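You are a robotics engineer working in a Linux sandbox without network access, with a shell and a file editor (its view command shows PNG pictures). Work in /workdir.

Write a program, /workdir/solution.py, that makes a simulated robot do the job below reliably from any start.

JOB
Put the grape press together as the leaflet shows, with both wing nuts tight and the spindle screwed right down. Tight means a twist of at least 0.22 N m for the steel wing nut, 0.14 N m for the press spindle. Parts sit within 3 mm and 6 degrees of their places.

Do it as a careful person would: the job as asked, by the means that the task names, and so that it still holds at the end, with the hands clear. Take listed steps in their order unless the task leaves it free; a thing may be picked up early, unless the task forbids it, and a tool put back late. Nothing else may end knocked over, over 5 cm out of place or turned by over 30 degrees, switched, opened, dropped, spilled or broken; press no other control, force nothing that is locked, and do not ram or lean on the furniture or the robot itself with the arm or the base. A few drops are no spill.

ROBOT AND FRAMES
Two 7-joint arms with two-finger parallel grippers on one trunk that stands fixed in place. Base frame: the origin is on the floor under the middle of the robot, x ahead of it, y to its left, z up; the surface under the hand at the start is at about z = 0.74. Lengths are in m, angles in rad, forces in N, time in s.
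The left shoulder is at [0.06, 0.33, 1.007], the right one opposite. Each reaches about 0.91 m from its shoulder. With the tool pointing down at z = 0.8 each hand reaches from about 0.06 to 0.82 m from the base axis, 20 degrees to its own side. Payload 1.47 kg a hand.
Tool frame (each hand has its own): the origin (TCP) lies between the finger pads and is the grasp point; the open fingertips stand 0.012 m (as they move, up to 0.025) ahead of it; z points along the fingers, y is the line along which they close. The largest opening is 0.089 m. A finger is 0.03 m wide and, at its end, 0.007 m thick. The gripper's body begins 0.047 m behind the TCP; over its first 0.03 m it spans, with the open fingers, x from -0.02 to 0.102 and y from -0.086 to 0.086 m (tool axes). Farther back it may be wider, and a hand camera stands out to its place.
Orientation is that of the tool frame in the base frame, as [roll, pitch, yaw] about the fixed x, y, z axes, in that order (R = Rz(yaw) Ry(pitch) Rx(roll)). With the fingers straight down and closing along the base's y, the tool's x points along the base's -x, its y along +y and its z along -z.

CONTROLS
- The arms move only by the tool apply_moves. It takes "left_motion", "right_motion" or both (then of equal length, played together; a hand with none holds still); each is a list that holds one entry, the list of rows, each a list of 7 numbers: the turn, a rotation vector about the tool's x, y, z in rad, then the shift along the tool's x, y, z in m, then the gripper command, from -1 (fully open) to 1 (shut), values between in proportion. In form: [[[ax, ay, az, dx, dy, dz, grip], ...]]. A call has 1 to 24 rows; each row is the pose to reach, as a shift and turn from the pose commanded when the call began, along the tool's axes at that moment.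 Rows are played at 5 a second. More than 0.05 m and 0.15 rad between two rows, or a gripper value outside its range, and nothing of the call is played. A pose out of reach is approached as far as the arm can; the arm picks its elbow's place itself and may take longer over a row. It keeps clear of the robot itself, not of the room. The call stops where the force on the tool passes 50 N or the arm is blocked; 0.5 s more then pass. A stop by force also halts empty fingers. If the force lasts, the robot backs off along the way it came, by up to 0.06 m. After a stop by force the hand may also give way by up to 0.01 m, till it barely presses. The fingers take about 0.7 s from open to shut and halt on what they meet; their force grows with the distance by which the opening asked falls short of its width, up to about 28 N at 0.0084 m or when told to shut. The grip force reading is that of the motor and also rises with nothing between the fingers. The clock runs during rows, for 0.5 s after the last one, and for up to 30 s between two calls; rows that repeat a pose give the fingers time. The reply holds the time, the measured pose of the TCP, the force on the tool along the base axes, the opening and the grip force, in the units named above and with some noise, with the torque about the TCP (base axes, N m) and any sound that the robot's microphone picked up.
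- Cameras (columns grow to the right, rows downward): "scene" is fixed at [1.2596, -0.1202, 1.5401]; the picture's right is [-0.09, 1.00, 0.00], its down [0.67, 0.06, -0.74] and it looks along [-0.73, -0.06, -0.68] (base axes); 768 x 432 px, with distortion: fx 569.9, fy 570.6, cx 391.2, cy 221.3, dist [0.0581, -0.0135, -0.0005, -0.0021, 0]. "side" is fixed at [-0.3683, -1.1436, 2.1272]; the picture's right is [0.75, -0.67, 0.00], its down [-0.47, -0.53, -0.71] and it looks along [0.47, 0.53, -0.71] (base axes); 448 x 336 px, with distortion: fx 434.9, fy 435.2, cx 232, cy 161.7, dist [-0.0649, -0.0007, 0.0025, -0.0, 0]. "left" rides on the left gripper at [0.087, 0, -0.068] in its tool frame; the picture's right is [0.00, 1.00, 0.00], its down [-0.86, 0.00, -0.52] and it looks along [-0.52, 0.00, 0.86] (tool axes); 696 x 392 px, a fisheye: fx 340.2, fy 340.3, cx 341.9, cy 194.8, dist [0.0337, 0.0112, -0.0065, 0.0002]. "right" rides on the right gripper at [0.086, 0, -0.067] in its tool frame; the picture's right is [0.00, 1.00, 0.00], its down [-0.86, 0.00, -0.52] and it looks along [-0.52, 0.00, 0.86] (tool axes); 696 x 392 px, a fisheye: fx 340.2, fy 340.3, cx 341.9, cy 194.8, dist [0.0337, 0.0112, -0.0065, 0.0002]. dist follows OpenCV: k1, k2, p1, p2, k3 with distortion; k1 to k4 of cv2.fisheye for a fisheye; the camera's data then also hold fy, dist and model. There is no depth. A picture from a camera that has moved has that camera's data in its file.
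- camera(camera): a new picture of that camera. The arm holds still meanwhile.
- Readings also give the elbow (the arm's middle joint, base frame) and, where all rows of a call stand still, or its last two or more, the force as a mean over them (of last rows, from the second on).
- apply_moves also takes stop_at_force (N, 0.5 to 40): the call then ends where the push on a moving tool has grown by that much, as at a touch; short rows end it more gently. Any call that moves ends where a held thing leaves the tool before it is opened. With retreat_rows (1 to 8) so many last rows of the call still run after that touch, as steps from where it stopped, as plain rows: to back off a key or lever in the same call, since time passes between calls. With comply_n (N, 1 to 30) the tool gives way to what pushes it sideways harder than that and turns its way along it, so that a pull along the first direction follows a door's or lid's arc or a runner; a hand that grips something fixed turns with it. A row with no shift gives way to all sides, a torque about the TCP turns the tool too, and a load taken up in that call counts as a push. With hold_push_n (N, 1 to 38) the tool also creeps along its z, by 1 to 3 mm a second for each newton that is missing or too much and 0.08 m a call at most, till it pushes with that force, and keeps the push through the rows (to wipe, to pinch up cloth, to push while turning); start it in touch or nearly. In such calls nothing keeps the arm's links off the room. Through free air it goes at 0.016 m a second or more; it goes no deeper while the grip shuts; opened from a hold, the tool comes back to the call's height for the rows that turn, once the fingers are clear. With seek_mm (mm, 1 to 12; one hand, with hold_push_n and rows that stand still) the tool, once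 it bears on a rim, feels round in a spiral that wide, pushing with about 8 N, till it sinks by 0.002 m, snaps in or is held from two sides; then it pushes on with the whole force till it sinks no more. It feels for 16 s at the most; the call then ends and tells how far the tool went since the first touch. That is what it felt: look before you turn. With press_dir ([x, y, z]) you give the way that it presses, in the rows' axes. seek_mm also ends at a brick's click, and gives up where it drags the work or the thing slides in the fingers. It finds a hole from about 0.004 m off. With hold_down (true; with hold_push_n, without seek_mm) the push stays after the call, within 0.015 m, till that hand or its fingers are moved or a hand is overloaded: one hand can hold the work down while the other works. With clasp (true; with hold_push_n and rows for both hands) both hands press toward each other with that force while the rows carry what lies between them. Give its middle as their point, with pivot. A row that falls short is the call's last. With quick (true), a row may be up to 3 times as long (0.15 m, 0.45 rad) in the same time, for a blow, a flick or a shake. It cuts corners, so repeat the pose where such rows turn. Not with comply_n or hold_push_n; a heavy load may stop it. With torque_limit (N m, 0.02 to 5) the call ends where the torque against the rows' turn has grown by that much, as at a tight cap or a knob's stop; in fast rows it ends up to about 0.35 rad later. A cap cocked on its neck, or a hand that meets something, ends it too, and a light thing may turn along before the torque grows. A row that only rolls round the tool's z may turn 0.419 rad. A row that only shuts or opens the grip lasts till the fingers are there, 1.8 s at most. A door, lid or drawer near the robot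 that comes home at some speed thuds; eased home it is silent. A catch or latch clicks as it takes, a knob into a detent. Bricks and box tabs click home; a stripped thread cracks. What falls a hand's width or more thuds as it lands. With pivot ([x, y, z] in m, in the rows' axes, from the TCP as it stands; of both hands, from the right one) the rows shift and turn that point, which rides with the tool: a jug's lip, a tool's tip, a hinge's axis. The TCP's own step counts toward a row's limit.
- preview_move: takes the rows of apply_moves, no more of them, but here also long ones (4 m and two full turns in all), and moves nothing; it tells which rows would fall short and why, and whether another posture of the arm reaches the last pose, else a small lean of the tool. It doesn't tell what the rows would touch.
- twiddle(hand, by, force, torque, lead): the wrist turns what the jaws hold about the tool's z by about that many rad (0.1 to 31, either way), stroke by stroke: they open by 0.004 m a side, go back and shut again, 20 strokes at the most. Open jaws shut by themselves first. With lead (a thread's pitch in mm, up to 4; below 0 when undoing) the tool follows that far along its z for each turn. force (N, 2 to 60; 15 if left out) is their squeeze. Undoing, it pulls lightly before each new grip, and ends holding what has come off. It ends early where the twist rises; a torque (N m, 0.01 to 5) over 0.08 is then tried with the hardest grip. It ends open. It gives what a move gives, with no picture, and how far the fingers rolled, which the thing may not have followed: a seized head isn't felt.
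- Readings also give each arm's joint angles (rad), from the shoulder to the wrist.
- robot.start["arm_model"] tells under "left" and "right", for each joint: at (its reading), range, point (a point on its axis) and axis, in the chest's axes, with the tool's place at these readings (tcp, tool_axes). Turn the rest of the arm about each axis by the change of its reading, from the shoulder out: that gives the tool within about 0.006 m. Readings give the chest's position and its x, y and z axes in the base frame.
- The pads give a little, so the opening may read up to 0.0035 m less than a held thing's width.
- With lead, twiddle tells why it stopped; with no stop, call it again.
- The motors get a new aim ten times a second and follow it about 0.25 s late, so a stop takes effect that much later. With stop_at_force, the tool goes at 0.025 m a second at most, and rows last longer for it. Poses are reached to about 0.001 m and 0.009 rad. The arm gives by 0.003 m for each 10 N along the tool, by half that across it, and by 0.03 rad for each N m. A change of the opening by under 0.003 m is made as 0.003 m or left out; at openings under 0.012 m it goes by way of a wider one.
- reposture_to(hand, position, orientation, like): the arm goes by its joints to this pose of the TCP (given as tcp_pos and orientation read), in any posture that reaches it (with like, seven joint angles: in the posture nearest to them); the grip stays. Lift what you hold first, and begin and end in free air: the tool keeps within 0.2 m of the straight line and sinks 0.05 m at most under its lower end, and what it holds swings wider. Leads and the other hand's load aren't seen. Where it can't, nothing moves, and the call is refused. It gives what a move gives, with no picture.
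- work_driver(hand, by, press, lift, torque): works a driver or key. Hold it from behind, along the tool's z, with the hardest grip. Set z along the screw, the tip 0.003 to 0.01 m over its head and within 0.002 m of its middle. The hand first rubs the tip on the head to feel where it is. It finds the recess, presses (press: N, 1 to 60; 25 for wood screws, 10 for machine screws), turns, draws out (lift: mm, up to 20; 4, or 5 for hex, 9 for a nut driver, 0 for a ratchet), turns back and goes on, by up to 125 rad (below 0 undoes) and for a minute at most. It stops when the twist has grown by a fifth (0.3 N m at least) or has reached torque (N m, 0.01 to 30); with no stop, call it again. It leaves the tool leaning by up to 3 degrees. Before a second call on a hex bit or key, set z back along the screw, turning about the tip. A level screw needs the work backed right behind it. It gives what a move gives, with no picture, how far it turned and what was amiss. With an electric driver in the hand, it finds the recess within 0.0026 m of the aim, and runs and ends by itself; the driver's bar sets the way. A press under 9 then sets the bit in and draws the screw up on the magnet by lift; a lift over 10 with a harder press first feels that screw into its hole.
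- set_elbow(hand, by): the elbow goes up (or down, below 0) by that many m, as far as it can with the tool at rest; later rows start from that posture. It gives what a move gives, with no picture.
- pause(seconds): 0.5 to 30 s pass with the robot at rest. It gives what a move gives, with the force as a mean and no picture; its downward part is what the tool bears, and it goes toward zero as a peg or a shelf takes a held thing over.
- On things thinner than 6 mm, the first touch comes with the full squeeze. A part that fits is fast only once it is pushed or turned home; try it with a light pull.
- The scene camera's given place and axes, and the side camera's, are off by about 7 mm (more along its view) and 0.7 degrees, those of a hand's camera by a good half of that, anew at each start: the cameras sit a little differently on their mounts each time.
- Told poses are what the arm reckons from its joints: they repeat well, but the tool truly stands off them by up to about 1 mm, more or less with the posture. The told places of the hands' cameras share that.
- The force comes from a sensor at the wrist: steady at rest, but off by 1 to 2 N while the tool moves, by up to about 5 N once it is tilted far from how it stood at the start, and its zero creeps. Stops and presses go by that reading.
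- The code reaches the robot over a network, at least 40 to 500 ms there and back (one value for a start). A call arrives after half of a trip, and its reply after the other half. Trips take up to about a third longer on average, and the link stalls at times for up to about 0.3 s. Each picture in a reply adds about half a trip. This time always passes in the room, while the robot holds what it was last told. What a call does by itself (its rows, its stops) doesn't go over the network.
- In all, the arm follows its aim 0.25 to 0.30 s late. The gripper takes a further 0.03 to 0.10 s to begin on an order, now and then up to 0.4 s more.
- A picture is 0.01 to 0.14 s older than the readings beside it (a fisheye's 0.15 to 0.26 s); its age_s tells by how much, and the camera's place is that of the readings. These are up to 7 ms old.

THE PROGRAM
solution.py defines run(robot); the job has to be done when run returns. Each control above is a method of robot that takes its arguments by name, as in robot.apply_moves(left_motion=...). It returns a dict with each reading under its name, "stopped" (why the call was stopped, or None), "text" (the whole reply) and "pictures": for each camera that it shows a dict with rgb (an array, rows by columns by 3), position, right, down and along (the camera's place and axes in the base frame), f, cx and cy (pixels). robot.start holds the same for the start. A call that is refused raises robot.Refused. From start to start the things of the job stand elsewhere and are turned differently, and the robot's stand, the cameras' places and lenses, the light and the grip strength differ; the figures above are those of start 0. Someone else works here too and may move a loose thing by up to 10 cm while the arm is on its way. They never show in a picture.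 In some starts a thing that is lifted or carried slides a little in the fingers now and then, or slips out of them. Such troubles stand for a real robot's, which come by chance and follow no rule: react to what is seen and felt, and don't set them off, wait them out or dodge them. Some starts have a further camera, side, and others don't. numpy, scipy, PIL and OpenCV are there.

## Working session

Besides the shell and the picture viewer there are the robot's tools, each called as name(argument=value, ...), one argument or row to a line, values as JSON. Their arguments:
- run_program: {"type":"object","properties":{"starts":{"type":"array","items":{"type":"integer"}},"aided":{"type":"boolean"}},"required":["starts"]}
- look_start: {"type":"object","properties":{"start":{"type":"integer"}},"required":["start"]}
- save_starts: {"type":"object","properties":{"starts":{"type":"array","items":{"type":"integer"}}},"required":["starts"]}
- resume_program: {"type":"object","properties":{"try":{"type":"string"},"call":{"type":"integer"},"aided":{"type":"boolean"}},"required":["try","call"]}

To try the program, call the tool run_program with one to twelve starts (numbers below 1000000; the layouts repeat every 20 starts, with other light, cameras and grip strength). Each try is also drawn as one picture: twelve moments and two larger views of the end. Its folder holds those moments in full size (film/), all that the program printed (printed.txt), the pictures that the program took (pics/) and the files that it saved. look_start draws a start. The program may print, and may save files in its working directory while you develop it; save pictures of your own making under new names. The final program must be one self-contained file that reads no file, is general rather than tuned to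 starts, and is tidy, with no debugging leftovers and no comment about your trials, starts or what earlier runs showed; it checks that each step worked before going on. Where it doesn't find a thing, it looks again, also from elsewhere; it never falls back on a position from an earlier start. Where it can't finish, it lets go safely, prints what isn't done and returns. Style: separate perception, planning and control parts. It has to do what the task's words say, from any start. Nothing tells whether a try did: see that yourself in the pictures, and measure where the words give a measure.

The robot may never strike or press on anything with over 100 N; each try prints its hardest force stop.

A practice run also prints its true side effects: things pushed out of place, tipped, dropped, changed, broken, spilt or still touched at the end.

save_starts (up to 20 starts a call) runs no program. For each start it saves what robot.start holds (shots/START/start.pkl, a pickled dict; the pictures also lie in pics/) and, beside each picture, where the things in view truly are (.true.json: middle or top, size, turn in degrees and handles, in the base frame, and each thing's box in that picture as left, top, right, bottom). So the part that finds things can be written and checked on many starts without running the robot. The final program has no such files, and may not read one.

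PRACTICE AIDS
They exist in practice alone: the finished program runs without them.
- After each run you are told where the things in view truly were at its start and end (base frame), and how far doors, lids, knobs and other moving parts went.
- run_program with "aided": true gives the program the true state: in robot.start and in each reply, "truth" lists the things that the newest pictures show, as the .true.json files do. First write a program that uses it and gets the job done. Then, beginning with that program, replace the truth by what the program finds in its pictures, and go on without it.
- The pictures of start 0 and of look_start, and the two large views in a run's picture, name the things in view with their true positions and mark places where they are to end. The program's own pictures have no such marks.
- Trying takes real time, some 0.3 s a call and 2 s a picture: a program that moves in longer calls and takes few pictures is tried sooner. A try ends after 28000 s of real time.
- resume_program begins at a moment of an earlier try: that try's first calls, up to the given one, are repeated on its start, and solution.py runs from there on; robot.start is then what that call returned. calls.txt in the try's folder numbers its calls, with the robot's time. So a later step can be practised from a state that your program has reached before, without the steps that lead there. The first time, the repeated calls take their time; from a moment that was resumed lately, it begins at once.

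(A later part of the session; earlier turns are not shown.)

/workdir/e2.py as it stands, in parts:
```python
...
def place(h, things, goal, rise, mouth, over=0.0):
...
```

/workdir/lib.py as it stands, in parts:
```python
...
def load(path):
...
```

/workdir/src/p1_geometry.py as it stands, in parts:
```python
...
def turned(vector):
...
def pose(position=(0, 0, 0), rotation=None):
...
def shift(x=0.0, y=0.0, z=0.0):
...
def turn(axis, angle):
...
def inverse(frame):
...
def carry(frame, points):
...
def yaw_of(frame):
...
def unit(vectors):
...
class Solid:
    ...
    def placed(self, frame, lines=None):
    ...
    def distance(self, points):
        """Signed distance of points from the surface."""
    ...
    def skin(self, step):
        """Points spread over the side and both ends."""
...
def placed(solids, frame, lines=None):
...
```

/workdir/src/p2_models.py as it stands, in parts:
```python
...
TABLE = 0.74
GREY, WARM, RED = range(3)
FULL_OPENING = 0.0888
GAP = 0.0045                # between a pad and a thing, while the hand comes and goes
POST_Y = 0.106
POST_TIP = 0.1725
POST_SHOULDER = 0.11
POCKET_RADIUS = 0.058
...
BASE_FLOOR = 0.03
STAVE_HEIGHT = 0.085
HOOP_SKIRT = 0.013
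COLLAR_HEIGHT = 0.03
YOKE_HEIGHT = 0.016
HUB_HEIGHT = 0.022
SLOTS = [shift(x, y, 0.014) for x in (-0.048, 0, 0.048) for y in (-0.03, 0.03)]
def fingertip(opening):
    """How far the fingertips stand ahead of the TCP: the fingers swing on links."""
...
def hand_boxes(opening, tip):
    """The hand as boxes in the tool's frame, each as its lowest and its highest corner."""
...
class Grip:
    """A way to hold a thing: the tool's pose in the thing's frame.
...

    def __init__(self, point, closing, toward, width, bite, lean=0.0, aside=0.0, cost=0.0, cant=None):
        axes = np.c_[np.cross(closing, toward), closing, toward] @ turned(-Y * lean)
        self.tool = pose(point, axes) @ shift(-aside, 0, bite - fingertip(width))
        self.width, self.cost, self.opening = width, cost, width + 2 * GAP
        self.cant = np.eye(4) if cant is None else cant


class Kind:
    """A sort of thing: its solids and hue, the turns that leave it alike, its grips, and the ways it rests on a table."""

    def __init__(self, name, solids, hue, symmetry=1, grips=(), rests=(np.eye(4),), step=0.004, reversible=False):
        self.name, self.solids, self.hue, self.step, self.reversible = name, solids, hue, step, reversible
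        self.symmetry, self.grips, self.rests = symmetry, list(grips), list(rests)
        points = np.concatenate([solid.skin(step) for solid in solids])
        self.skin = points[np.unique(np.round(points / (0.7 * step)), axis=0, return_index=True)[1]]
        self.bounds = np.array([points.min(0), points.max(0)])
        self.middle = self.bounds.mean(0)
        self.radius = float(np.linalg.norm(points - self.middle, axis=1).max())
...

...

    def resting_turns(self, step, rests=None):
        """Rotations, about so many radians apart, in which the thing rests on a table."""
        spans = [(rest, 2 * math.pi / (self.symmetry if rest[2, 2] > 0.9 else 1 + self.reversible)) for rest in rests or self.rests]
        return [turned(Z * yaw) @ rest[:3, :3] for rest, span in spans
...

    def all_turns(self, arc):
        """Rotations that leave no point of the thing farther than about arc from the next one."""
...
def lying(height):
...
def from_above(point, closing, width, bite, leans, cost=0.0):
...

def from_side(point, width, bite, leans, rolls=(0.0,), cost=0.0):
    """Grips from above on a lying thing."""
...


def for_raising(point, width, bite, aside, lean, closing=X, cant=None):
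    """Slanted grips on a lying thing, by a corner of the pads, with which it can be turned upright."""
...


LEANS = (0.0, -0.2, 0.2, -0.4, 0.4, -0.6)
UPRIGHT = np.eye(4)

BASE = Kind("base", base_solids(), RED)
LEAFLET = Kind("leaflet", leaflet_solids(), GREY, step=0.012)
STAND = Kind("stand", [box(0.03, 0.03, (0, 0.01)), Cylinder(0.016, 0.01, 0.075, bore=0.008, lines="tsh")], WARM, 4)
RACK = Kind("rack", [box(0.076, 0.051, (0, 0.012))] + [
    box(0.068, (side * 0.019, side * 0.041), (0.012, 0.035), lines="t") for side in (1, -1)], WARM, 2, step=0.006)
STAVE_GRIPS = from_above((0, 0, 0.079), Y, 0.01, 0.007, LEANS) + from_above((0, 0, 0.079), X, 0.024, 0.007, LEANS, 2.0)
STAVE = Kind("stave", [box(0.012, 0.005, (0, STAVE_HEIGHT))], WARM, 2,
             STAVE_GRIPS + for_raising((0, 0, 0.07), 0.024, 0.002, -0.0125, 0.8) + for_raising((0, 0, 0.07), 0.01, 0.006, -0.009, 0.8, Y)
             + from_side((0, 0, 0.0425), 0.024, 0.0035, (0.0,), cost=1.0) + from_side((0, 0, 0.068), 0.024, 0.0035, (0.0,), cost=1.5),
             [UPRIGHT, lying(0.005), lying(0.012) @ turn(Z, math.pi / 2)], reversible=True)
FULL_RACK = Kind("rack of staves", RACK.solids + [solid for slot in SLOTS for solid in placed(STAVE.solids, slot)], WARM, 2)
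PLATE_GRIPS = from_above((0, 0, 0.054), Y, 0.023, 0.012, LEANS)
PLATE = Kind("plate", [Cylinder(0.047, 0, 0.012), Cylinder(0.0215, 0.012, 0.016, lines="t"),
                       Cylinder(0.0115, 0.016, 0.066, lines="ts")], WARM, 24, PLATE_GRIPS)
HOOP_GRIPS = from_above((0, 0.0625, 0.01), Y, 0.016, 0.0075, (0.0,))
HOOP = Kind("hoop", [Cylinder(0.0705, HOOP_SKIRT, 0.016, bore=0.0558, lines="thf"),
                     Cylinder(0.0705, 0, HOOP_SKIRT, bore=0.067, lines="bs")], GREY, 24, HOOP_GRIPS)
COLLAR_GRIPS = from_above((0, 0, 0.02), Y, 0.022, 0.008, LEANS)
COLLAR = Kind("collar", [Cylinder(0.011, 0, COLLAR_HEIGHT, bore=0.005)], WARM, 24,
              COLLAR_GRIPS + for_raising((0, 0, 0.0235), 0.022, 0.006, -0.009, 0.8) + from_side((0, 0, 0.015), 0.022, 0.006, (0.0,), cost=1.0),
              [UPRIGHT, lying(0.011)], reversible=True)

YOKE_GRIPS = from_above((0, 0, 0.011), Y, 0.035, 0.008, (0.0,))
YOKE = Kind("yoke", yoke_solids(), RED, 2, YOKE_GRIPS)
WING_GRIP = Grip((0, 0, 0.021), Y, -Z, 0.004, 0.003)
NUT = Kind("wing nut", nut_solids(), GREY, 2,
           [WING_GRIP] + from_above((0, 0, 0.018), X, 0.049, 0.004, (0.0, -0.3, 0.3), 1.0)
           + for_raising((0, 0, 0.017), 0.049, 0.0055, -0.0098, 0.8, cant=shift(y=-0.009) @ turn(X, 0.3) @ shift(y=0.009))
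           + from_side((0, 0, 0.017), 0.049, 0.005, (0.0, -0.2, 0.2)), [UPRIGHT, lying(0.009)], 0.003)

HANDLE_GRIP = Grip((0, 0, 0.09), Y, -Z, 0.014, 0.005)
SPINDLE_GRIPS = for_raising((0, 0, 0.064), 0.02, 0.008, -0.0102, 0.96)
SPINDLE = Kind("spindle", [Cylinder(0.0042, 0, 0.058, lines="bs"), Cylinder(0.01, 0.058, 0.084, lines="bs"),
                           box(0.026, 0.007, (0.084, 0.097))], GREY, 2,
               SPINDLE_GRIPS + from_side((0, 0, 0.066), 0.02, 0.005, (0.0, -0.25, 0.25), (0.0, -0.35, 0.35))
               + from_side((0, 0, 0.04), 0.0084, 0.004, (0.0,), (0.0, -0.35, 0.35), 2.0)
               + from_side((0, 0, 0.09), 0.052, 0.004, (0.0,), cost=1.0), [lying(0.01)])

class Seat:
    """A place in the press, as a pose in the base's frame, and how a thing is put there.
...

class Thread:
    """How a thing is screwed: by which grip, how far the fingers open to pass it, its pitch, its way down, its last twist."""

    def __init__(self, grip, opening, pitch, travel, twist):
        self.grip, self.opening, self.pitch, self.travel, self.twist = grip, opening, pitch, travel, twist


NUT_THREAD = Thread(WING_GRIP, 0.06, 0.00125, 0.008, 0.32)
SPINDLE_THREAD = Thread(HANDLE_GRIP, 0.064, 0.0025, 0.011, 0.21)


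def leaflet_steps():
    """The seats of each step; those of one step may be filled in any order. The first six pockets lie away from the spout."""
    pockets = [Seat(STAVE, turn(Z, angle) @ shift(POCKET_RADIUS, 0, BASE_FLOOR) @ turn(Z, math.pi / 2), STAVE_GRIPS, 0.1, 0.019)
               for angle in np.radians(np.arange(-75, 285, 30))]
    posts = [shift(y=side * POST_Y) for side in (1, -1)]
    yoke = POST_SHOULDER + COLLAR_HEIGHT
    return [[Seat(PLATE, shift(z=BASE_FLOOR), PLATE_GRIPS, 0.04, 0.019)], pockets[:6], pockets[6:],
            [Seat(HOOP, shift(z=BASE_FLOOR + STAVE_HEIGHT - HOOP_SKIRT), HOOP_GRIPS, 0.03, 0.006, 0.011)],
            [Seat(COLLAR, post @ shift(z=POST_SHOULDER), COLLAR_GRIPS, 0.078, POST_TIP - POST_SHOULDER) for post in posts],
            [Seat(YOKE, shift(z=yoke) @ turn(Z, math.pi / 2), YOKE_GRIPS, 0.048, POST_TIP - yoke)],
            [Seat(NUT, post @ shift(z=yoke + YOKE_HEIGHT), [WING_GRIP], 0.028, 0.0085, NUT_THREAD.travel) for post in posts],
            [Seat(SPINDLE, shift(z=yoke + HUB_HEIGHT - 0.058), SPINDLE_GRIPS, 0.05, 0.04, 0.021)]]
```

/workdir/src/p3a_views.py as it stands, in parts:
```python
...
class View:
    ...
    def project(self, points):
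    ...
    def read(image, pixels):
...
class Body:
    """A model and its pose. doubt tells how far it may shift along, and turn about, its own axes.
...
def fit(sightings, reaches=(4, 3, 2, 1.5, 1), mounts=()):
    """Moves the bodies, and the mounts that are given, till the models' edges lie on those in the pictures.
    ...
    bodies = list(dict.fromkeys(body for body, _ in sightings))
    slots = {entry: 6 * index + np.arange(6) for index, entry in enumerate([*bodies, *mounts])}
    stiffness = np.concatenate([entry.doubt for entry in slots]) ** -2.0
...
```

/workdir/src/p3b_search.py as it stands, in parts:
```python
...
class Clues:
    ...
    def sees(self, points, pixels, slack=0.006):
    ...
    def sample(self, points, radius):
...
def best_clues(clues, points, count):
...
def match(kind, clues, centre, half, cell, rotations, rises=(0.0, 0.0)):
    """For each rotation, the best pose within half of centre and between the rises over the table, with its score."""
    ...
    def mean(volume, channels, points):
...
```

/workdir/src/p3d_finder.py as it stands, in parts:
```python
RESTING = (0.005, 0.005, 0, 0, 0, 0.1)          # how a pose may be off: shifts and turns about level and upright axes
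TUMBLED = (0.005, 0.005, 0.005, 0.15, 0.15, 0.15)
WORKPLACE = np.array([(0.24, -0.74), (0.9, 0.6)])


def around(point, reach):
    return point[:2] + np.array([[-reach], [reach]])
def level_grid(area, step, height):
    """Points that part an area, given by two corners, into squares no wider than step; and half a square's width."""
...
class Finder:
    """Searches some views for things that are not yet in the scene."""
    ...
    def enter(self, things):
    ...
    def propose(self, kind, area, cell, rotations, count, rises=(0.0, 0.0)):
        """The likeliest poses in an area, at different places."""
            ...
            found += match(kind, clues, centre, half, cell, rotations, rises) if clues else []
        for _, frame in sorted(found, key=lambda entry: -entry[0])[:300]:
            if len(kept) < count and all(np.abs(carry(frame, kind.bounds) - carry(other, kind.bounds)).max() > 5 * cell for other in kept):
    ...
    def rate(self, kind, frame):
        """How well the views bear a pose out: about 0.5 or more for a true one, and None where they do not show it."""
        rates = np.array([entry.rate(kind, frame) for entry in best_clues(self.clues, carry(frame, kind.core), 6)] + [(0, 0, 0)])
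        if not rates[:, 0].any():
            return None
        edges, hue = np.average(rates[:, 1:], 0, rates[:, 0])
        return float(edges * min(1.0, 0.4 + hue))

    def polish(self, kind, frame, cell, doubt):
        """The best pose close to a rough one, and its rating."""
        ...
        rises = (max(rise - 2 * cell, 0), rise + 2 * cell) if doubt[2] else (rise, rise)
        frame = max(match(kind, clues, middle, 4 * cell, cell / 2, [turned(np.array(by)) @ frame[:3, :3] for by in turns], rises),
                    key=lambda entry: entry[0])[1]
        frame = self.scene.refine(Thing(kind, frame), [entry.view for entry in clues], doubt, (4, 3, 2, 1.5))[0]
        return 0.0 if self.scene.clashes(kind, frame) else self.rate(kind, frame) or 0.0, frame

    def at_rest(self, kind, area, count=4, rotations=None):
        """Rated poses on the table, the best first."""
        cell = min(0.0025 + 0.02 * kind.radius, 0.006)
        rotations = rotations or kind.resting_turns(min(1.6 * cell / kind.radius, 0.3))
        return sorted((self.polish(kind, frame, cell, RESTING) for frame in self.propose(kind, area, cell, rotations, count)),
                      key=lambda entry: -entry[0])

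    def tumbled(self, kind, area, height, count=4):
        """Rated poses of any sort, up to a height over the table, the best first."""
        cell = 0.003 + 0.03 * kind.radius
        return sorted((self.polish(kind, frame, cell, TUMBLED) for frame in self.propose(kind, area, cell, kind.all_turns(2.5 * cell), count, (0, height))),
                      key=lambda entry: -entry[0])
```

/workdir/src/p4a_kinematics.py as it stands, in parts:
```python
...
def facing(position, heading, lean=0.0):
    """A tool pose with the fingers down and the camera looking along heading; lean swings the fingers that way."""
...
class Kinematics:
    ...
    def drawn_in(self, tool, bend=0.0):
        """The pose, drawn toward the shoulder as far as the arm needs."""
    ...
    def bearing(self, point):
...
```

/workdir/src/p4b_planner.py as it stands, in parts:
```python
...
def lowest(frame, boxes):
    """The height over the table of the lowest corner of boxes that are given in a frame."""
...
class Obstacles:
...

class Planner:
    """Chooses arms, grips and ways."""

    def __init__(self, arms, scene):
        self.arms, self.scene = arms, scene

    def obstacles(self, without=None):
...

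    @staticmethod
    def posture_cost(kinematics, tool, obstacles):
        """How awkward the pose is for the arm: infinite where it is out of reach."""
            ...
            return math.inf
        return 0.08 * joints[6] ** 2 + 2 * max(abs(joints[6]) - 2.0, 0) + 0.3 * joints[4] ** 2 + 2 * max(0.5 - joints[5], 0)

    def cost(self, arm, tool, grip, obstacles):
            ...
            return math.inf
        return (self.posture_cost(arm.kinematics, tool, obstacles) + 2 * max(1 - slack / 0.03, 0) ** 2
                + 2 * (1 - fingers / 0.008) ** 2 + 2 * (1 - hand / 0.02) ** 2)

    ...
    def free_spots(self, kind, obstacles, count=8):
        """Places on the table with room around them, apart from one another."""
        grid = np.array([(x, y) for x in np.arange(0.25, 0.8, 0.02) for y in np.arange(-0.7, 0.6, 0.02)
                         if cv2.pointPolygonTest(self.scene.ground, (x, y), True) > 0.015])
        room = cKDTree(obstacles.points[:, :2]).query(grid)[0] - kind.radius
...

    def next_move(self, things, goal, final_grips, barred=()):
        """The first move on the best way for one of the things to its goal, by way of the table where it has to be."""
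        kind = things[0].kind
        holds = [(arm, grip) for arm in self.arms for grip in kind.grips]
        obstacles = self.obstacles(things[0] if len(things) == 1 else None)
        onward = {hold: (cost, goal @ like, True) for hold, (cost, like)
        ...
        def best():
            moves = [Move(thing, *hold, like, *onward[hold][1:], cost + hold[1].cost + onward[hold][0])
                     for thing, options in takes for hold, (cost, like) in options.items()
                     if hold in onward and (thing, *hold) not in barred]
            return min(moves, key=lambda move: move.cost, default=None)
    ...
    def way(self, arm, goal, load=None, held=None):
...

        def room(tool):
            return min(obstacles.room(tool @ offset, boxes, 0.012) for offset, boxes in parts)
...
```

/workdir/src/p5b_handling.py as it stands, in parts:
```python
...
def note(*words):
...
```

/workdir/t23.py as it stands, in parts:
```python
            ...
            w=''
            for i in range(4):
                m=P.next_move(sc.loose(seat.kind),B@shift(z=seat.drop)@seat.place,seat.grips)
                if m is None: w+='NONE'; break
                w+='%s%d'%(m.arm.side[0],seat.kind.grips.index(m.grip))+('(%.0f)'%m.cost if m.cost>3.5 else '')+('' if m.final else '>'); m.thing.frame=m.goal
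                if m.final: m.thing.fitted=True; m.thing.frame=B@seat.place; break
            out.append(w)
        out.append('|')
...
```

View /workdir/v/a.png

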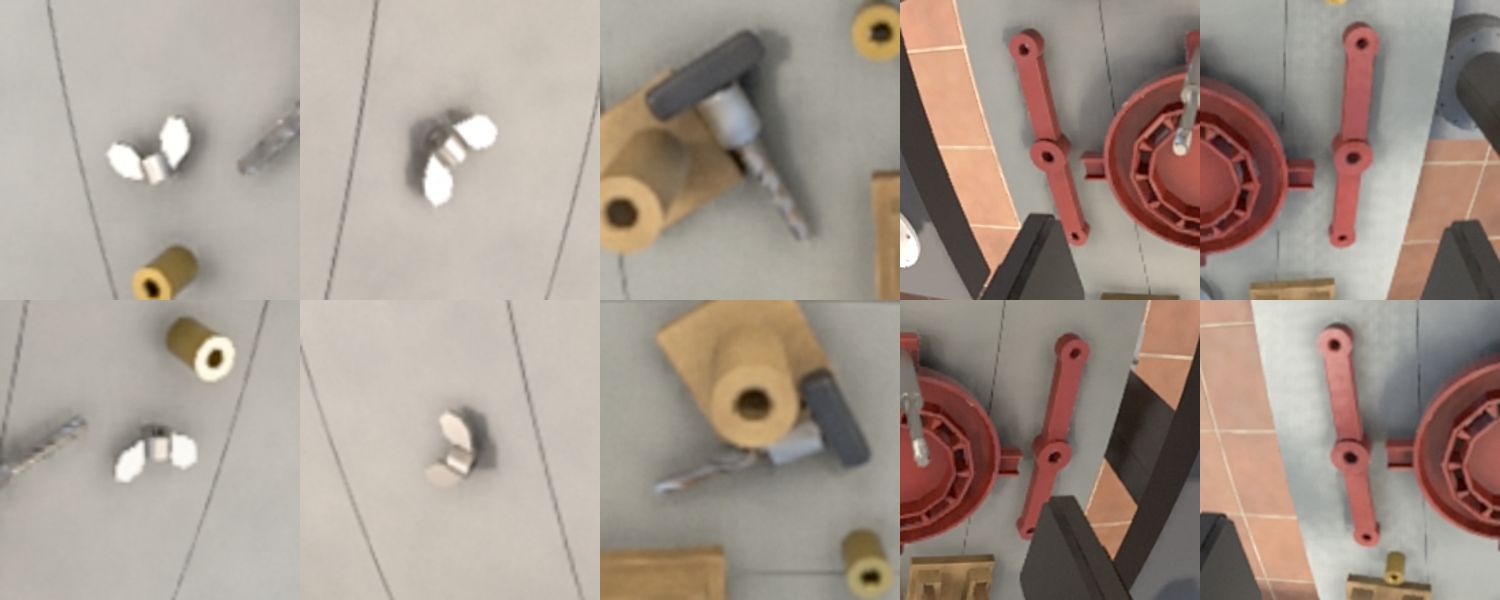

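```bash
cd /workdir; python3 - <<'E'
s=open('src/p2_models.py').read()
s=s.replace('''    def __init__(self, point, closing, toward, width, bite, lean=0.0, aside=0.0, cost=0.0, cant=None):''','''    def __init__(self, point, closing, toward, width, bite, lean=0.0, aside=0.0, cost=0.0, cant=None, gap=GAP):''').replace("width, cost, width + 2 * GAP","width, cost, width + 2 * gap")
s=s.replace('''    """A sort of thing: its solids and hue, the turns that leave it alike, its grips, and the ways it rests on a table."""

    def __init__(self, name, solids, hue, symmetry=1, grips=(), rests=(np.eye(4),), step=0.004, reversible=False):
        self.name, self.solids, self.hue, self.step, self.reversible = name, solids, hue, step, reversible
        self.symmetry, self.grips, self.rests = symmetry, list(grips), list(rests)
''','''    """A sort of thing: its solids and hue, the turns that leave it alike, its grips, and the ways it rests on a table.

    shanks are round stretches that can be gripped from any side, each as its height and its width.
    """

    def __init__(self, name, solids, hue, symmetry=1, grips=(), rests=(UPRIGHT,), step=0.004, reversible=False, shanks=()):
        self.name, self.solids, self.hue, self.step, self.reversible = name, solids, hue, step, reversible
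        self.symmetry, self.grips, self.rests, self.shanks = symmetry, list(grips), list(rests), shanks
''')
s=s.replace('''    def resting_turns(self, step, rests=None):''','''    def shank_grips(self, frame):
        """Grips from above on the shanks of a thing that lies in this pose."""
        up, grips = frame[2, :3], []
        for rank, (height, width) in enumerate(self.shanks if abs(up[2]) < 0.7 else ()):
            bite = min(0.005, carry(frame, Z * height)[2] - TABLE - 0.0015)
            grips += [Grip(Z * height, side * unit(np.cross(Z, up)), -up, width, bite - 0.006 * abs(lean), lean, 0.025 * lean, rank + 2 * abs(lean))
                      for side in (1, -1) for lean in (0.0, -0.35, 0.35) if bite > 0.002]
        return grips

    def resting_turns(self, step):''').replace("for rest in rests or self.rests]","for rest in self.rests]")
s=s.replace("UPRIGHT = np.eye(4)\n","").replace("GREY, WARM, RED = range(3)\n","UPRIGHT = np.eye(4)\nGREY, WARM, RED = range(3)\n")
a=s.index('def from_side'); b=s.index('def for_raising')
s=s[:a]+'''def from_side(point, width, bite, leans=(0.0,), closing=X, cost=0.0):
    """Grips from above on a lying thing."""
    return [Grip(point, side * closing, np.cross(closing, Z), width, bite, lean, 0.02 * lean, cost + 2 * abs(lean))
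            for lean in leans for side in (1, -1)]


'''+s[b:]
s=s.replace("from_side((0, 0, 0.0425), 0.024, 0.0035, (0.0,), cost=1.0) + from_side((0, 0, 0.068), 0.024, 0.0035, (0.0,), cost=1.5),","from_side((0, 0, 0.0425), 0.024, 0.0035, cost=1.0) + from_side((0, 0, 0.068), 0.024, 0.0035, cost=1.5)\n             + from_side((0, 0, 0.0425), 0.01, 0.005, closing=Y, cost=1.0),")
s=s.replace("from_side((0, 0, 0.015), 0.022, 0.006, (0.0,), cost=1.0)","from_side((0, 0, 0.015), 0.022, 0.005, LEANS[:5], cost=1.0)")
s=s.replace("from_side((0, 0, 0.017), 0.049, 0.005, (0.0, -0.2, 0.2))","from_side((0, 0, 0.017), 0.049, 0.005, LEANS[:5])")
s=s.replace("YOKE_GRIPS = from_above((0, 0, 0.011), Y, 0.035, 0.008, (0.0,))","YOKE_GRIPS = [Grip((0, 0, 0.011), Y, -Z, 0.035, 0.007), Grip((0, 0, 0.013), Y, -Z, 0.035, 0.006, cost=1.0, gap=0.0025)]")
a=s.index("               SPINDLE_GRIPS + from_side"); b=s.index("class Seat")
s=s[:a]+'''               SPINDLE_GRIPS + from_side((0, 0, 0.09), 0.052, 0.004, cost=1.5), [lying(0.01)],
               shanks=((0.066, 0.02), (0.04, 0.0084), (0.022, 0.0084)))

SHOVING = Grip((0, 0, 0), Y, -Z, 0.0, 0.0, gap=0.0)


'''+s[b:]
a=s.index("class Seat")
s=s[:a]+'''class Thread:
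    """How a thing is screwed: by which grip, how far the fingers open to pass it, its pitch, its way down, its last twist."""

    def __init__(self, grip, opening, pitch, travel, twist):
        self.grip, self.opening, self.pitch, self.travel, self.twist = grip, opening, pitch, travel, twist


class Seat:
    """A place in the press, as a pose in the base's frame, and how a thing is put there.

    The thing is brought to drop over its place. On the way it is looked at from rise higher, and may catch up to mouth higher.
    """

    def __init__(self, kind, place, grips, rise, mouth, drop=0.0, thread=None):
        self.kind, self.place, self.grips, self.rise, self.mouth, self.drop, self.thread = kind, place, grips, rise, mouth, drop, thread
        self.thing, self.done = None, False

    def holds(self, frame, higher=0.0):
        """Whether a thing whose pose in the base's frame is this one sits in the seat, or at most so much higher."""
        for like in self.kind.turns:
            offset = inverse(self.place) @ frame @ like
            x, y, z = carry(offset, self.kind.middle) - self.kind.middle
            if (math.hypot(x, y) < 0.003 and -0.003 < z < 0.003 + higher and offset[2, 2] > math.cos(0.1)
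                    and (self.thread or abs(yaw_of(offset)) < 0.14)):
                return True
        return False


def leaflet_steps():
    """The seats of each step; those of one step may be filled in any order. The first six pockets lie away from the spout."""
    pockets = [Seat(STAVE, turn(Z, angle) @ shift(POCKET_RADIUS, 0, BASE_FLOOR) @ turn(Z, math.pi / 2), STAVE_GRIPS, 0.1, 0.019)
               for angle in np.radians(np.arange(-75, 285, 30))]
    posts = [shift(y=side * POST_Y) for side in (1, -1)]
    yoke = POST_SHOULDER + COLLAR_HEIGHT
    stud, hub = Thread(WING_GRIP, 0.06, 0.00125, 0.008, 0.32), Thread(HANDLE_GRIP, 0.064, 0.0025, 0.011, 0.21)
    return [[Seat(PLATE, shift(z=BASE_FLOOR), PLATE_GRIPS, 0.04, 0.019)], pockets[:6], pockets[6:],
            [Seat(HOOP, shift(z=BASE_FLOOR + STAVE_HEIGHT - HOOP_SKIRT), HOOP_GRIPS, 0.03, 0.006, 0.011)],
            [Seat(COLLAR, post @ shift(z=POST_SHOULDER), COLLAR_GRIPS, 0.078, POST_TIP - POST_SHOULDER) for post in posts],
            [Seat(YOKE, shift(z=yoke) @ turn(Z, math.pi / 2), YOKE_GRIPS, 0.048, POST_TIP - yoke)],
            [Seat(NUT, post @ shift(z=yoke + YOKE_HEIGHT), [WING_GRIP], 0.028, 0.0085, stud.travel, stud) for post in posts],
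            [Seat(SPINDLE, shift(z=yoke + HUB_HEIGHT - 0.058), SPINDLE_GRIPS, 0.05, 0.04, 0.021, hub)]]
'''
open('src/p2_models.py','w').write(s)

s=open('src/p4b_planner.py').read()
s=s.replace('''class Planner:
    """Chooses arms, grips and ways."""

    def __init__(self, arms, scene):
        self.arms, self.scene = arms, scene
''','''class Shove:
    """An arm slides a thing along the table by some way, with shut fingers that go from start to end."""

    def __init__(self, thing, arm, start, end, way, cost):
        self.thing, self.arm, self.start, self.end, self.way, self.cost = thing, arm, start, end, way, cost


class Planner:
    """Chooses arms, grips and ways. failures are the tool's poses at which something went wrong."""

    def __init__(self, arms, scene):
        self.arms, self.scene = arms, scene
        self.failures = []

    def slack(self, point):
        """For each arm, how easily it reaches a point from above."""
        return [arm.kinematics.slack(facing(point, 0)) for arm in self.arms]

    def hardest(self, seats):
        """The seat that is farthest out: it is filled while there is most room around it."""
        return min(seats, key=lambda seat: max(self.slack((self.scene.base.frame @ seat.place)[:3, 3])))
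''')
s=s.replace('''        return (self.posture_cost(arm.kinematics, tool, obstacles) + 2 * max(1 - slack / 0.03, 0) ** 2
''','''        failures = sum(np.abs(tool - other)[:3, 3].max() < 0.006 and np.abs(tool - other).max() < 0.15 for other in self.failures)
        return (self.posture_cost(arm.kinematics, tool, obstacles) + 2 * max(1 - slack / 0.03, 0) ** 2 + 2 * failures ** 2
''')
s=s.replace("    def next_move(self, things, goal, final_grips, barred=()):","    def next_move(self, things, goal, final_grips):")
s=s.replace("        holds = [(arm, grip) for arm in self.arms for grip in kind.grips]\n","        holds = list(itertools.product(self.arms, kind.grips + kind.shank_grips(things[0].frame)))\n")
s=s.replace('''for hold, (cost, like) in options.items()
                     if hold in onward and (thing, *hold) not in barred]''','''for hold, (cost, like) in options.items() if hold in onward]''')
a=s.index("    @staticmethod\n    def viewpoint"); b=s.index("        def room(tool):")
s=s[:a]+'''    def shove(self, things):
        """The best way to slide one of the things to where it can be gripped, or None."""
        shoves, everything = [], self.obstacles()
        for thing in things:
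            kind, others, points = thing.kind, self.obstacles(thing), carry(thing.frame, thing.kind.skin)
            for heading, length in itertools.product(np.arange(16) * math.pi / 8, (0.025, 0.05, 0.08)):
                way, across = turned(Z * heading).T[:2]
                frames = [pose(way * length * share) @ thing.frame for share in (0.33, 0.67, 1)]
                if any(self.scene.clashes(kind, frame, thing) for frame in frames) or not self.scene.on_ground(carry(frames[-1], kind.middle), 0):
                    continue
                holds = itertools.product(self.arms, kind.grips + kind.shank_grips(frames[-1]))
                onward = [cost + grip.cost for (_, grip), (cost, _) in self.options(kind, frames[-1], others, holds).items()]
                for arm, aside, lean, side in itertools.product(self.arms, (0, -0.3, 0.3), (0, 0.25, 0.5), (1, -1)) if onward else ():
                    lane = thing.middle + across * aside * kind.radius
                    behind = ((points - lane) @ way)[np.abs((points - lane) @ across) < 0.016].min(initial=0) - 0.018 - 0.02 * lean
                    outward = np.cross(turned(Z * arm.kinematics.bearing(lane)) @ X, Z)
                    start = pose(lane + way * behind, turned(outward * lean)) @ turn(Z, heading + side * math.pi / 2) @ SHOVING.tool
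                    start = shift(z=points[:, 2].min() - TABLE + 0.002 - lowest(start, hand_boxes(0, fingertip(0))[:2])) @ start
                    end = pose(way * (length + 0.011)) @ start
                    cost = self.cost(arm, start, SHOVING, everything) + min(onward) + 6 * abs(aside) + 2 * lean + 10 * length
                    if cost < math.inf:
                        shoves.append(Shove(thing, arm, start, end, way * length, cost + self.cost(arm, end, SHOVING, others)))
        return min((shove for shove in shoves if shove.cost < math.inf), key=lambda shove: shove.cost, default=None)

    @staticmethod
    def hand_parts(arm, load):
        """The boxes of the hand, as it is and as it will be, and of its load; each set with its frame in the tool's."""
        parts = [(np.eye(4), hand_boxes(opening, fingertip(min(opening, 0.03)))) for opening in {arm.opening, max(arm.opening, arm.asked_opening)}]
        return parts + ([(load.frame, load.kind.bounds[None])] if load else [])

    def viewpoint(self, arm, target, distance, heading, floor, load=None):
        """A pose from which the camera has the target just clear of the fingers, with the hand floor over the table at least."""
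        kinematics, obstacles, ahead = arm.kinematics, self.obstacles(), turned(Z * heading) @ X
        upright = facing(ahead * (0.087 - 0.34 * distance) + Z * (0.94 * distance - 0.068), heading)
        across = np.cross(turned(Z * kinematics.bearing(target)) @ X, Z)
        for tilt in np.arange(0, 0.61, 0.05):
            tool = pose(target, turned(across * tilt)) @ upright
            if kinematics.slack(tool) > 0.012:
                break
        for _ in range(4):
            tool = kinematics.drawn_in(tool)
            tool = shift(z=max(max(floor - lowest(tool @ offset, boxes), obstacles.lift(tool @ offset, boxes, 0.03))
                               for offset, boxes in self.hand_parts(arm, load))) @ tool
        return kinematics.drawn_in(tool)

    def way(self, arm, goal, load=None):
        """Poses that take the hand and its load over whatever stands between it and goal."""
        obstacles, kinematics, parts = self.obstacles(), arm.kinematics, self.hand_parts(arm, load)

'''+s[b:]
s=s.replace('''        grid = np.array([(x, y) for x in np.arange(0.25, 0.8, 0.02) for y in np.arange(-0.7, 0.6, 0.02)
                         if cv2.pointPolygonTest(self.scene.ground, (x, y), True) > 0.015])''','''        grid = np.array([point[:2] for point in level_grid(WORKPLACE, 0.02, TABLE)[0] if self.scene.on_ground(point, 0.015)])''')
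open('src/p4b_planner.py','w').write(s)
E
cat > src/p3c_scene.py <<'E'


# ======================================================================================================================
# Perception: what is where
# ======================================================================================================================

class Thing:
    """A thing of some kind, and its pose. A fitted one is in the press."""

    def __init__(self, kind, frame):
        self.kind, self.frame = kind, frame
        self.fitted = False

    @property
    def middle(self):
        return carry(self.frame, self.kind.middle)


class Scene:
    """The things on the table, as far as they are known."""

    def __init__(self, things=()):
        self.things = list(things)
        self.ground = np.zeros((0, 2), np.float32)

    def without(self, *things):
        return Scene(thing for thing in self.things if thing not in things)

    def of(self, kind):
        return [thing for thing in self.things if thing.kind is kind]

    def loose(self, kind):
        return [thing for thing in self.of(kind) if not thing.fitted]

    @property
    def base(self):
        return self.of(BASE)[0]

    def riders(self, carrier):
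        """What goes along when a thing is moved: the base's fitted parts, or the staves in a rack's slots."""
        if carrier.kind is RACK:
            slots = np.array([carry(carrier.frame @ slot, STAVE.middle) for slot in SLOTS])
            return [stave for stave in self.loose(STAVE) if np.linalg.norm(slots - stave.middle, axis=1).min() < 0.008]
        return [thing for thing in self.things if thing.fitted and carrier.kind is BASE]

    def move(self, carrier, frame):
        for rider in self.riders(carrier):
            rider.frame = frame @ inverse(carrier.frame) @ rider.frame
        carrier.frame = frame

    def note_ground(self):
        """The table reaches at least as far as the things that stand on it."""
        points = np.concatenate([carry(thing.frame, thing.kind.skin[::20]) for thing in self.things])
        self.ground = cv2.convexHull(points[points[:, 2] < TABLE + 0.02, :2].astype(np.float32))

    def on_ground(self, point, margin):
        return cv2.pointPolygonTest(self.ground, (float(point[0]), float(point[1])), True) > margin

    def clashes(self, kind, frame, without=None):
        """Whether a thing in this pose would stand inside a known one."""
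        for thing in self.things:
            if thing is not without and np.linalg.norm(thing.middle - carry(frame, kind.middle)) < thing.kind.radius + kind.radius:
                offset = inverse(frame) @ thing.frame
                for outer, inner, offset in ((kind, thing.kind, offset), (thing.kind, kind, inverse(offset))):
                    points = carry(offset, few(inner.skin, 300))
                    if any(solid.distance(points).min() < -0.0055 for solid in outer.solids):
                        return True
        return False

    def screens(self, hidden, eyes):
        """The solids of the other things that may hide a thing from one of the eyes."""
        solids = []
        for thing in self.things:
            for eye in eyes if thing is not hidden else ():
                sight = hidden.middle - eye
                share = np.clip((thing.middle - eye) @ sight / (sight @ sight), 0, 1)
                if np.linalg.norm(thing.middle - eye - share * sight) < thing.kind.radius + hidden.kind.radius:
                    solids += placed(thing.kind.solids, thing.frame)
                    break
        return solids

    def refine(self, things, views, doubt, reaches=(4, 3, 2, 1.5, 1), mounts=()):
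        """For each thing: its pose as the views show it, and the share of its outline that they bear out.

        doubt tells how far it may be off, along and about level and upright axes.
        """
        levels = [pose(thing.middle) for thing in things]
        bodies = [Body(placed(thing.kind.solids, inverse(level) @ thing.frame), level, doubt, screens=self.screens(thing, [view.eye for view in views]))
                  for thing, level in zip(things, levels)]
        fit(list(itertools.product(bodies, views)), reaches, mounts)
        return [(body.frame @ inverse(level) @ thing.frame, body.support) for thing, level, body in zip(things, levels, bodies)]
E
python3 - <<'E'
s=open('/workdir/src/p3d_finder.py').read()
s=s.replace("frame = self.scene.refine(Thing(kind, frame), [entry.view for entry in clues], doubt, (4, 3, 2, 1.5))[0]\n        return 0.0 if self.scene.clashes(kind, frame) else self.rate(kind, frame) or 0.0, frame","return self.settle(kind, frame, clues, doubt)")
s=s.replace('''    def polish(self''','''    def settle(self, kind, frame, clues, doubt):
        frame = self.scene.refine([Thing(kind, frame)], [entry.view for entry in clues], doubt, (4, 3, 2, 1.5))[0][0]
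        return 0.0 if self.scene.clashes(kind, frame) else self.rate(kind, frame), frame

    def polish(self''')
s=s.replace('''about 0.5 or more for a true one, and None where they do not show it."""''','''about 0.5 or more for a true one that they show."""''').replace("            return None\n","            return 0.0\n")
s=s.replace("        frame = max(match(kind, clues, middle, 4 * cell, cell / 2, [turned(np.array(by)) @ frame[:3, :3] for by in turns], rises),\n                    key=lambda entry: entry[0])[1]\n","        frame = best(match(kind, clues, middle, 4 * cell, cell / 2, [turned(np.array(by)) @ frame[:3, :3] for by in turns], rises))[1]\n")
s=s.replace("for _, frame in sorted(found, key=lambda entry: -entry[0])[:300]:","for _, frame in ranked(found)[:300]:")
s=s.replace('''def around(point''','''def ranked(rated):
    return sorted(rated, key=lambda entry: -entry[0])


def best(rated):
    """The first in rank of some (rating, pose)."""
    return max(rated, key=lambda entry: entry[0], default=(0.0, np.eye(4)))


def around(point''')
s=s.replace("WORKPLACE = ","SURE, LIKELY = 0.5, 0.34                        # ratings of a pose\nWORKPLACE = ")
a=s.index("    def at_rest(")
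s=s[:a]+'''    def at_rest(self, kind, area, count=4, rotations=None):
        """Rated poses on the table, the best first."""
        cell = min(0.0025 + 0.02 * kind.radius, 0.006)
        frames = self.propose(kind, area, cell, rotations or kind.resting_turns(min(1.6 * cell / kind.radius, 0.3)), count)
        return ranked(self.polish(kind, frame, cell, RESTING) for frame in frames)

    def tumbled(self, kind, area, height, count=4):
        """Rated poses of any sort, up to a height over the table, the best first."""
        cell = 0.003 + 0.03 * kind.radius
        frames = self.propose(kind, area, cell, kind.all_turns(2.5 * cell), count, (0, height))
        return ranked(self.polish(kind, frame, cell, TUMBLED) for frame in frames)

    def on_axis(self, kind, frame, low, high, any_turn):
        """The rated pose of an upright thing that stands between low and high over frame, perhaps turned about its axis."""
        clues, height = best_clues(self.clues, carry(frame, kind.core), 6), frame[2, 3] - TABLE
        if not clues:
            return 0.0, frame
        rotations = kind.resting_turns(0.08, [UPRIGHT]) if any_turn else [turned(Z * yaw_of(frame))]
        frame = best(match(kind, clues, frame[:3, 3], 0, 0.0012, rotations, (height + low, height + high)))[1]
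        return self.settle(kind, frame, clues, (0.0005, 0.0005, 0.002, 0.005, 0.005, 0.05))

    def anywhere(self, kind, area, enough=SURE):
        """The best rated pose in an area: at rest on the table, or else leaning on something close to such a pose."""
        rated = self.at_rest(kind, area)
        if kind.grips and (kind.shanks or best(rated)[0] < enough):
            rated += [entry for _, frame in rated[:2] for entry in self.tumbled(kind, around(carry(frame, kind.middle), 0.035), 0.03, 3)]
        return best(rated)


# ======================================================================================================================
# Perception: the whole table, the cameras' mounts, and things that have moved
# ======================================================================================================================

INVENTORY = (FULL_RACK, FULL_RACK, HOOP, PLATE, YOKE, STAND, LEAFLET, COLLAR, COLLAR, SPINDLE, NUT, NUT)


def align_mounts(clues, frame):
    """Sets the mounts so that all views agree on the base. Gives its pose."""
    marks, seen = few(BASE.skin, 12), []
    for entry in clues:
        points = carry(frame, BASE.core)
        if entry.sees(points, entry.view.project(points)).mean() > 0.7:
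            turns = [turned(Z * yaw) @ frame[:3, :3] for yaw in (-0.04, 0, 0.04)]
            own = best(match(BASE, [entry], carry(frame, BASE.middle), 0.02, 0.002, turns, (-0.016, 0.016)))[1]
            seen.append((entry.view, entry.view.project(carry(own, marks))))
    mounts = list(dict.fromkeys(view.mount for view, _ in seen))

    def adopt(values):
        for mount, error in zip(mounts, values[3:].reshape(-1, 6)):
            mount.error = error * mount.doubt
        return shift(*values[:2] / 100) @ frame @ turn(Z, values[2] / 10)

    def misses(values):
        points = carry(adopt(values), marks)
        return np.concatenate([(view.project(points) - pixels).ravel() / 3 for view, pixels in seen] + [values[3:]])

    return adopt(least_squares(misses, np.zeros(3 + 6 * len(mounts)), loss="soft_l1").x) if seen else frame


def calibrate(scene, views):
    """Fits the mounts and the large parts to the views, all at once."""
    things = [thing for thing in scene.things if thing.kind in (BASE, HOOP, PLATE, YOKE)]
    mounts = list(dict.fromkeys(view.mount for view in views))
    for thing, (frame, _) in zip(things, scene.refine(things, views, RESTING, (4, 3, 2, 1.5, 1, 1), mounts)):
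        thing.frame = frame


def find_base(scene, views):
    """Finds the base in views whose mounts are not yet known, and the mounts by it. Tells whether it did."""
    finder = Finder(scene, views)
    for frame in finder.propose(BASE, WORKPLACE, 0.006, BASE.resting_turns(0.08), 3):
        frame = align_mounts(finder.clues, frame)
        spout = level_grid(around(-0.108 * X, 0.008), 0.004, 0.03)[0]
        frame = max((frame, frame @ turn(Z, math.pi)),
                    key=lambda side: sum(entry.sample(carry(side, spout), 1)[:, BINS + RED].mean() for entry in finder.clues))
        trial = Scene([Thing(BASE, frame)])
        calibrate(trial, views)
        if finder.rate(BASE, trial.base.frame) > LIKELY:
            scene.things += trial.things
            return True
    return False


def take_stock(scene, views, kinds):
    """Adds things of these kinds to the scene. Gives the kinds that the views do not show."""
    finder, missing = Finder(scene, views), []
    for kind in kinds:
        if kind is LEAFLET:
            behind = scene.base.frame[:2, 3] + np.array([(0.2, -0.3), (0.45, 0.3)])
            rating, frame = best(finder.at_rest(kind, behind, 6, [turned(Z * yaw) for yaw in np.arange(-0.7, 0.7, 0.035)]))
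        else:
            rating, frame = finder.anywhere(kind, WORKPLACE, LIKELY)
        note("  stock", kind.name, "%.2f" % rating, frame[:3, 3], "%.2f" % yaw_of(frame), frame[2, :3])
        if rating < (0.6 if kind is LEAFLET else 1) * LIKELY:
            missing.append(kind)
        elif kind is FULL_RACK:
            finder.enter([Thing(RACK, frame)] + [Thing(STAVE, frame @ slot) for slot in SLOTS])
        else:
            finder.enter([Thing(kind, frame)])
    scene.note_ground()
    return missing


def follow_carriers(scene, views, point):
    """Finds the base and the racks near a point anew, each as one piece with what it carries."""
    for carrier in scene.of(BASE) + scene.of(RACK):
        if np.linalg.norm((carrier.middle - point)[:2]) < carrier.kind.radius + 0.02:
            parts = [carrier, *scene.riders(carrier)]
            whole = Kind("whole", [solid for part in parts for solid in placed(part.kind.solids, inverse(carrier.frame) @ part.frame)],
                         carrier.kind.hue)
            finder = Finder(scene.without(*parts), views)
            rating, frame = finder.polish(whole, carrier.frame, 0.003, RESTING)
            if rating < LIKELY:
                turns = [turned(Z * yaw) @ carrier.frame[:3, :3] for yaw in np.arange(-0.8, 0.81, 0.05)]
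                rating, frame = best([(rating, frame)] + finder.at_rest(whole, around(carrier.middle, 0.11), 3, turns))
            note("  carrier", carrier.kind.name, "%.2f" % rating, 1000 * (frame - carrier.frame)[:3, 3])
            if rating > 0.75 * LIKELY:
                scene.move(carrier, frame)


def find_near(scene, views, thing):
    """The best rated pose of a thing that was last at its pose in the scene, and may have been moved or dropped."""
    kind, finder = thing.kind, Finder(scene.without(thing), views)
    height = float(carry(thing.frame, kind.skin)[:, 2].min()) - TABLE
    rated = finder.at_rest(kind, around(thing.middle, 0.125))
    if best(rated)[0] < SURE or kind.shanks:
        rated += [finder.polish(kind, thing.frame, 0.003, TUMBLED)]
        rated += finder.tumbled(kind, around(thing.middle, 0.09), min(max(height, 0.04), 0.16), 6)
    return best(rated)


def find_in_hand(view, kind, held):
    """A held thing's pose in the tool's frame. It may have slid or swung between the pads since it was at held."""
    down, pads = unit(-view.tool[2, :3] * (1, 0, 1)), shift(z=0.018)
    rated = []
    for slide, swing in itertools.product((0, 0.003, 0.006), (0, -0.05, 0.05, -0.12, 0.12, -0.2, 0.2)):
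        start = pose(down * slide) @ pads @ turn(Y, swing)
        body = Body(placed(kind.solids, inverse(pads) @ held), start, (0.0003, 0.00002, 0.0005, 0.001, 0.008, 0.01), in_hand=True, step=0.001)
        fit([(body, view)], (5, 3, 2, 1.5))
        rated.append((body.support - 0.05 * bool(slide or swing), body.frame @ inverse(pads) @ held))
        if rated[0][0] > 0.9:
            break
    return best(rated)
'''
open('/workdir/src/p3d_finder.py','w').write(s)
s=open('/workdir/src/p2_models.py').read()
s=s.replace("    def resting_turns(self, step):","    def resting_turns(self, step, rests=None):").replace("for rest in self.rests]","for rest in rests or self.rests]")
open('/workdir/src/p2_models.py','w').write(s)
E
cd /workdir; python3 - <<'E'
s=open('t23.py').read()
s=s.replace("if m is None: w+='NONE'; break","""if m is None:
                    t1=time.time(); sh=P.shove(sc.loose(seat.kind))
                    if sh is None: w+='NONE'; break
                    w+='shove%s%s(%.0f,%.0fs)>'%(sh.arm.side[0],(100*sh.way[:2]).round(),sh.cost,time.time()-t1); sh.thing.frame=pose(sh.way)@sh.thing.frame; continue""").replace("range(4)","range(6)")
s=s.replace("w+='%s%d'%(m.arm.side[0],seat.kind.grips.index(m.grip))","w+='%s%s'%(m.arm.side[0],seat.kind.grips.index(m.grip) if m.grip in seat.kind.grips else 'S%.1f'%m.grip.cost)")
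s=s.replace("out.append(w)","out.append(w) if len(w)>2 else 0")
open('t23.py','w').write(s)
E
timeout 570 python3 t23.py 0 1 2 3 4 5 > /tmp/a.txt & timeout 570 python3 t23.py 6 7 8 9 10 11 > /tmp/b.txt; wait; cat /tmp/a.txt /tmp/b.txt
```

```text
0 | | | | | | r11(10)>r4(5)>r0 r6(10)>l4(5)>r0 | shover[ 1. -2.](3,1s)>rS0.7(8)>l0 | 16s
1 | | | | | | shover[ 7. -3.](3,2s)>shover[1. 2.](1,3s)>shover[0. 2.](1,3s)>shover[-1. -2.](2,2s)>shover[1. 2.](1,3s)>shover[-1. -2.](2,2s)> | rS1.7(9)>r0 | 24s
2 | | | | | | r6(10)>l4(6)>r0 r6(10)>l4(6)>r0 | rS2.7(11)>l0 | 12s
3 | | | | | | r6(10)>l4(5)>r0 r7(10)>r4(6)>r0 | rS0.0(7)>l0 | 16s
4 | | | l0(6)>r0 | | | r2(6)>r0 r2(8)>r0 | rS0.0(6)>r0 | 14s
5 | | | | | | r6(10)>l4(6)>l0 r7(11)>r4(6)>r0 | rS0.0(7)>l0 | 16s
6 | | | | | | r7(11)>r4(7)>r0 r8(11)>r4(6)>r0 | r2(8)>l0 | 15s
7 | | | | | | r6(10)>r4(6)>r0 r9(11)>r4(6)>l0 | rS0.0(7)>r0 | 15s
8 | | | | | | r6(10)>r4(5)>r0 r6(10)>r4(5)>r0 | rS0.0(6)>r0 | 17s
9 | | | | | | r7(10)>r4(6)>l0 r6(10)>r4(6)>r0 | rS0.0(6)>r0 | 15s
10 | | | | | | r6(10)>l4(5)>r0 shover[-2. -1.](3,1s)>r9(10)>l4(6)>r0 | rS0.0(6)>r0 | 18s
11 | | | | | | r10(10)>l4(6)>r0 r7(10)>r4(6)>r0 | rS0.0(6)>l0 | 16s
```

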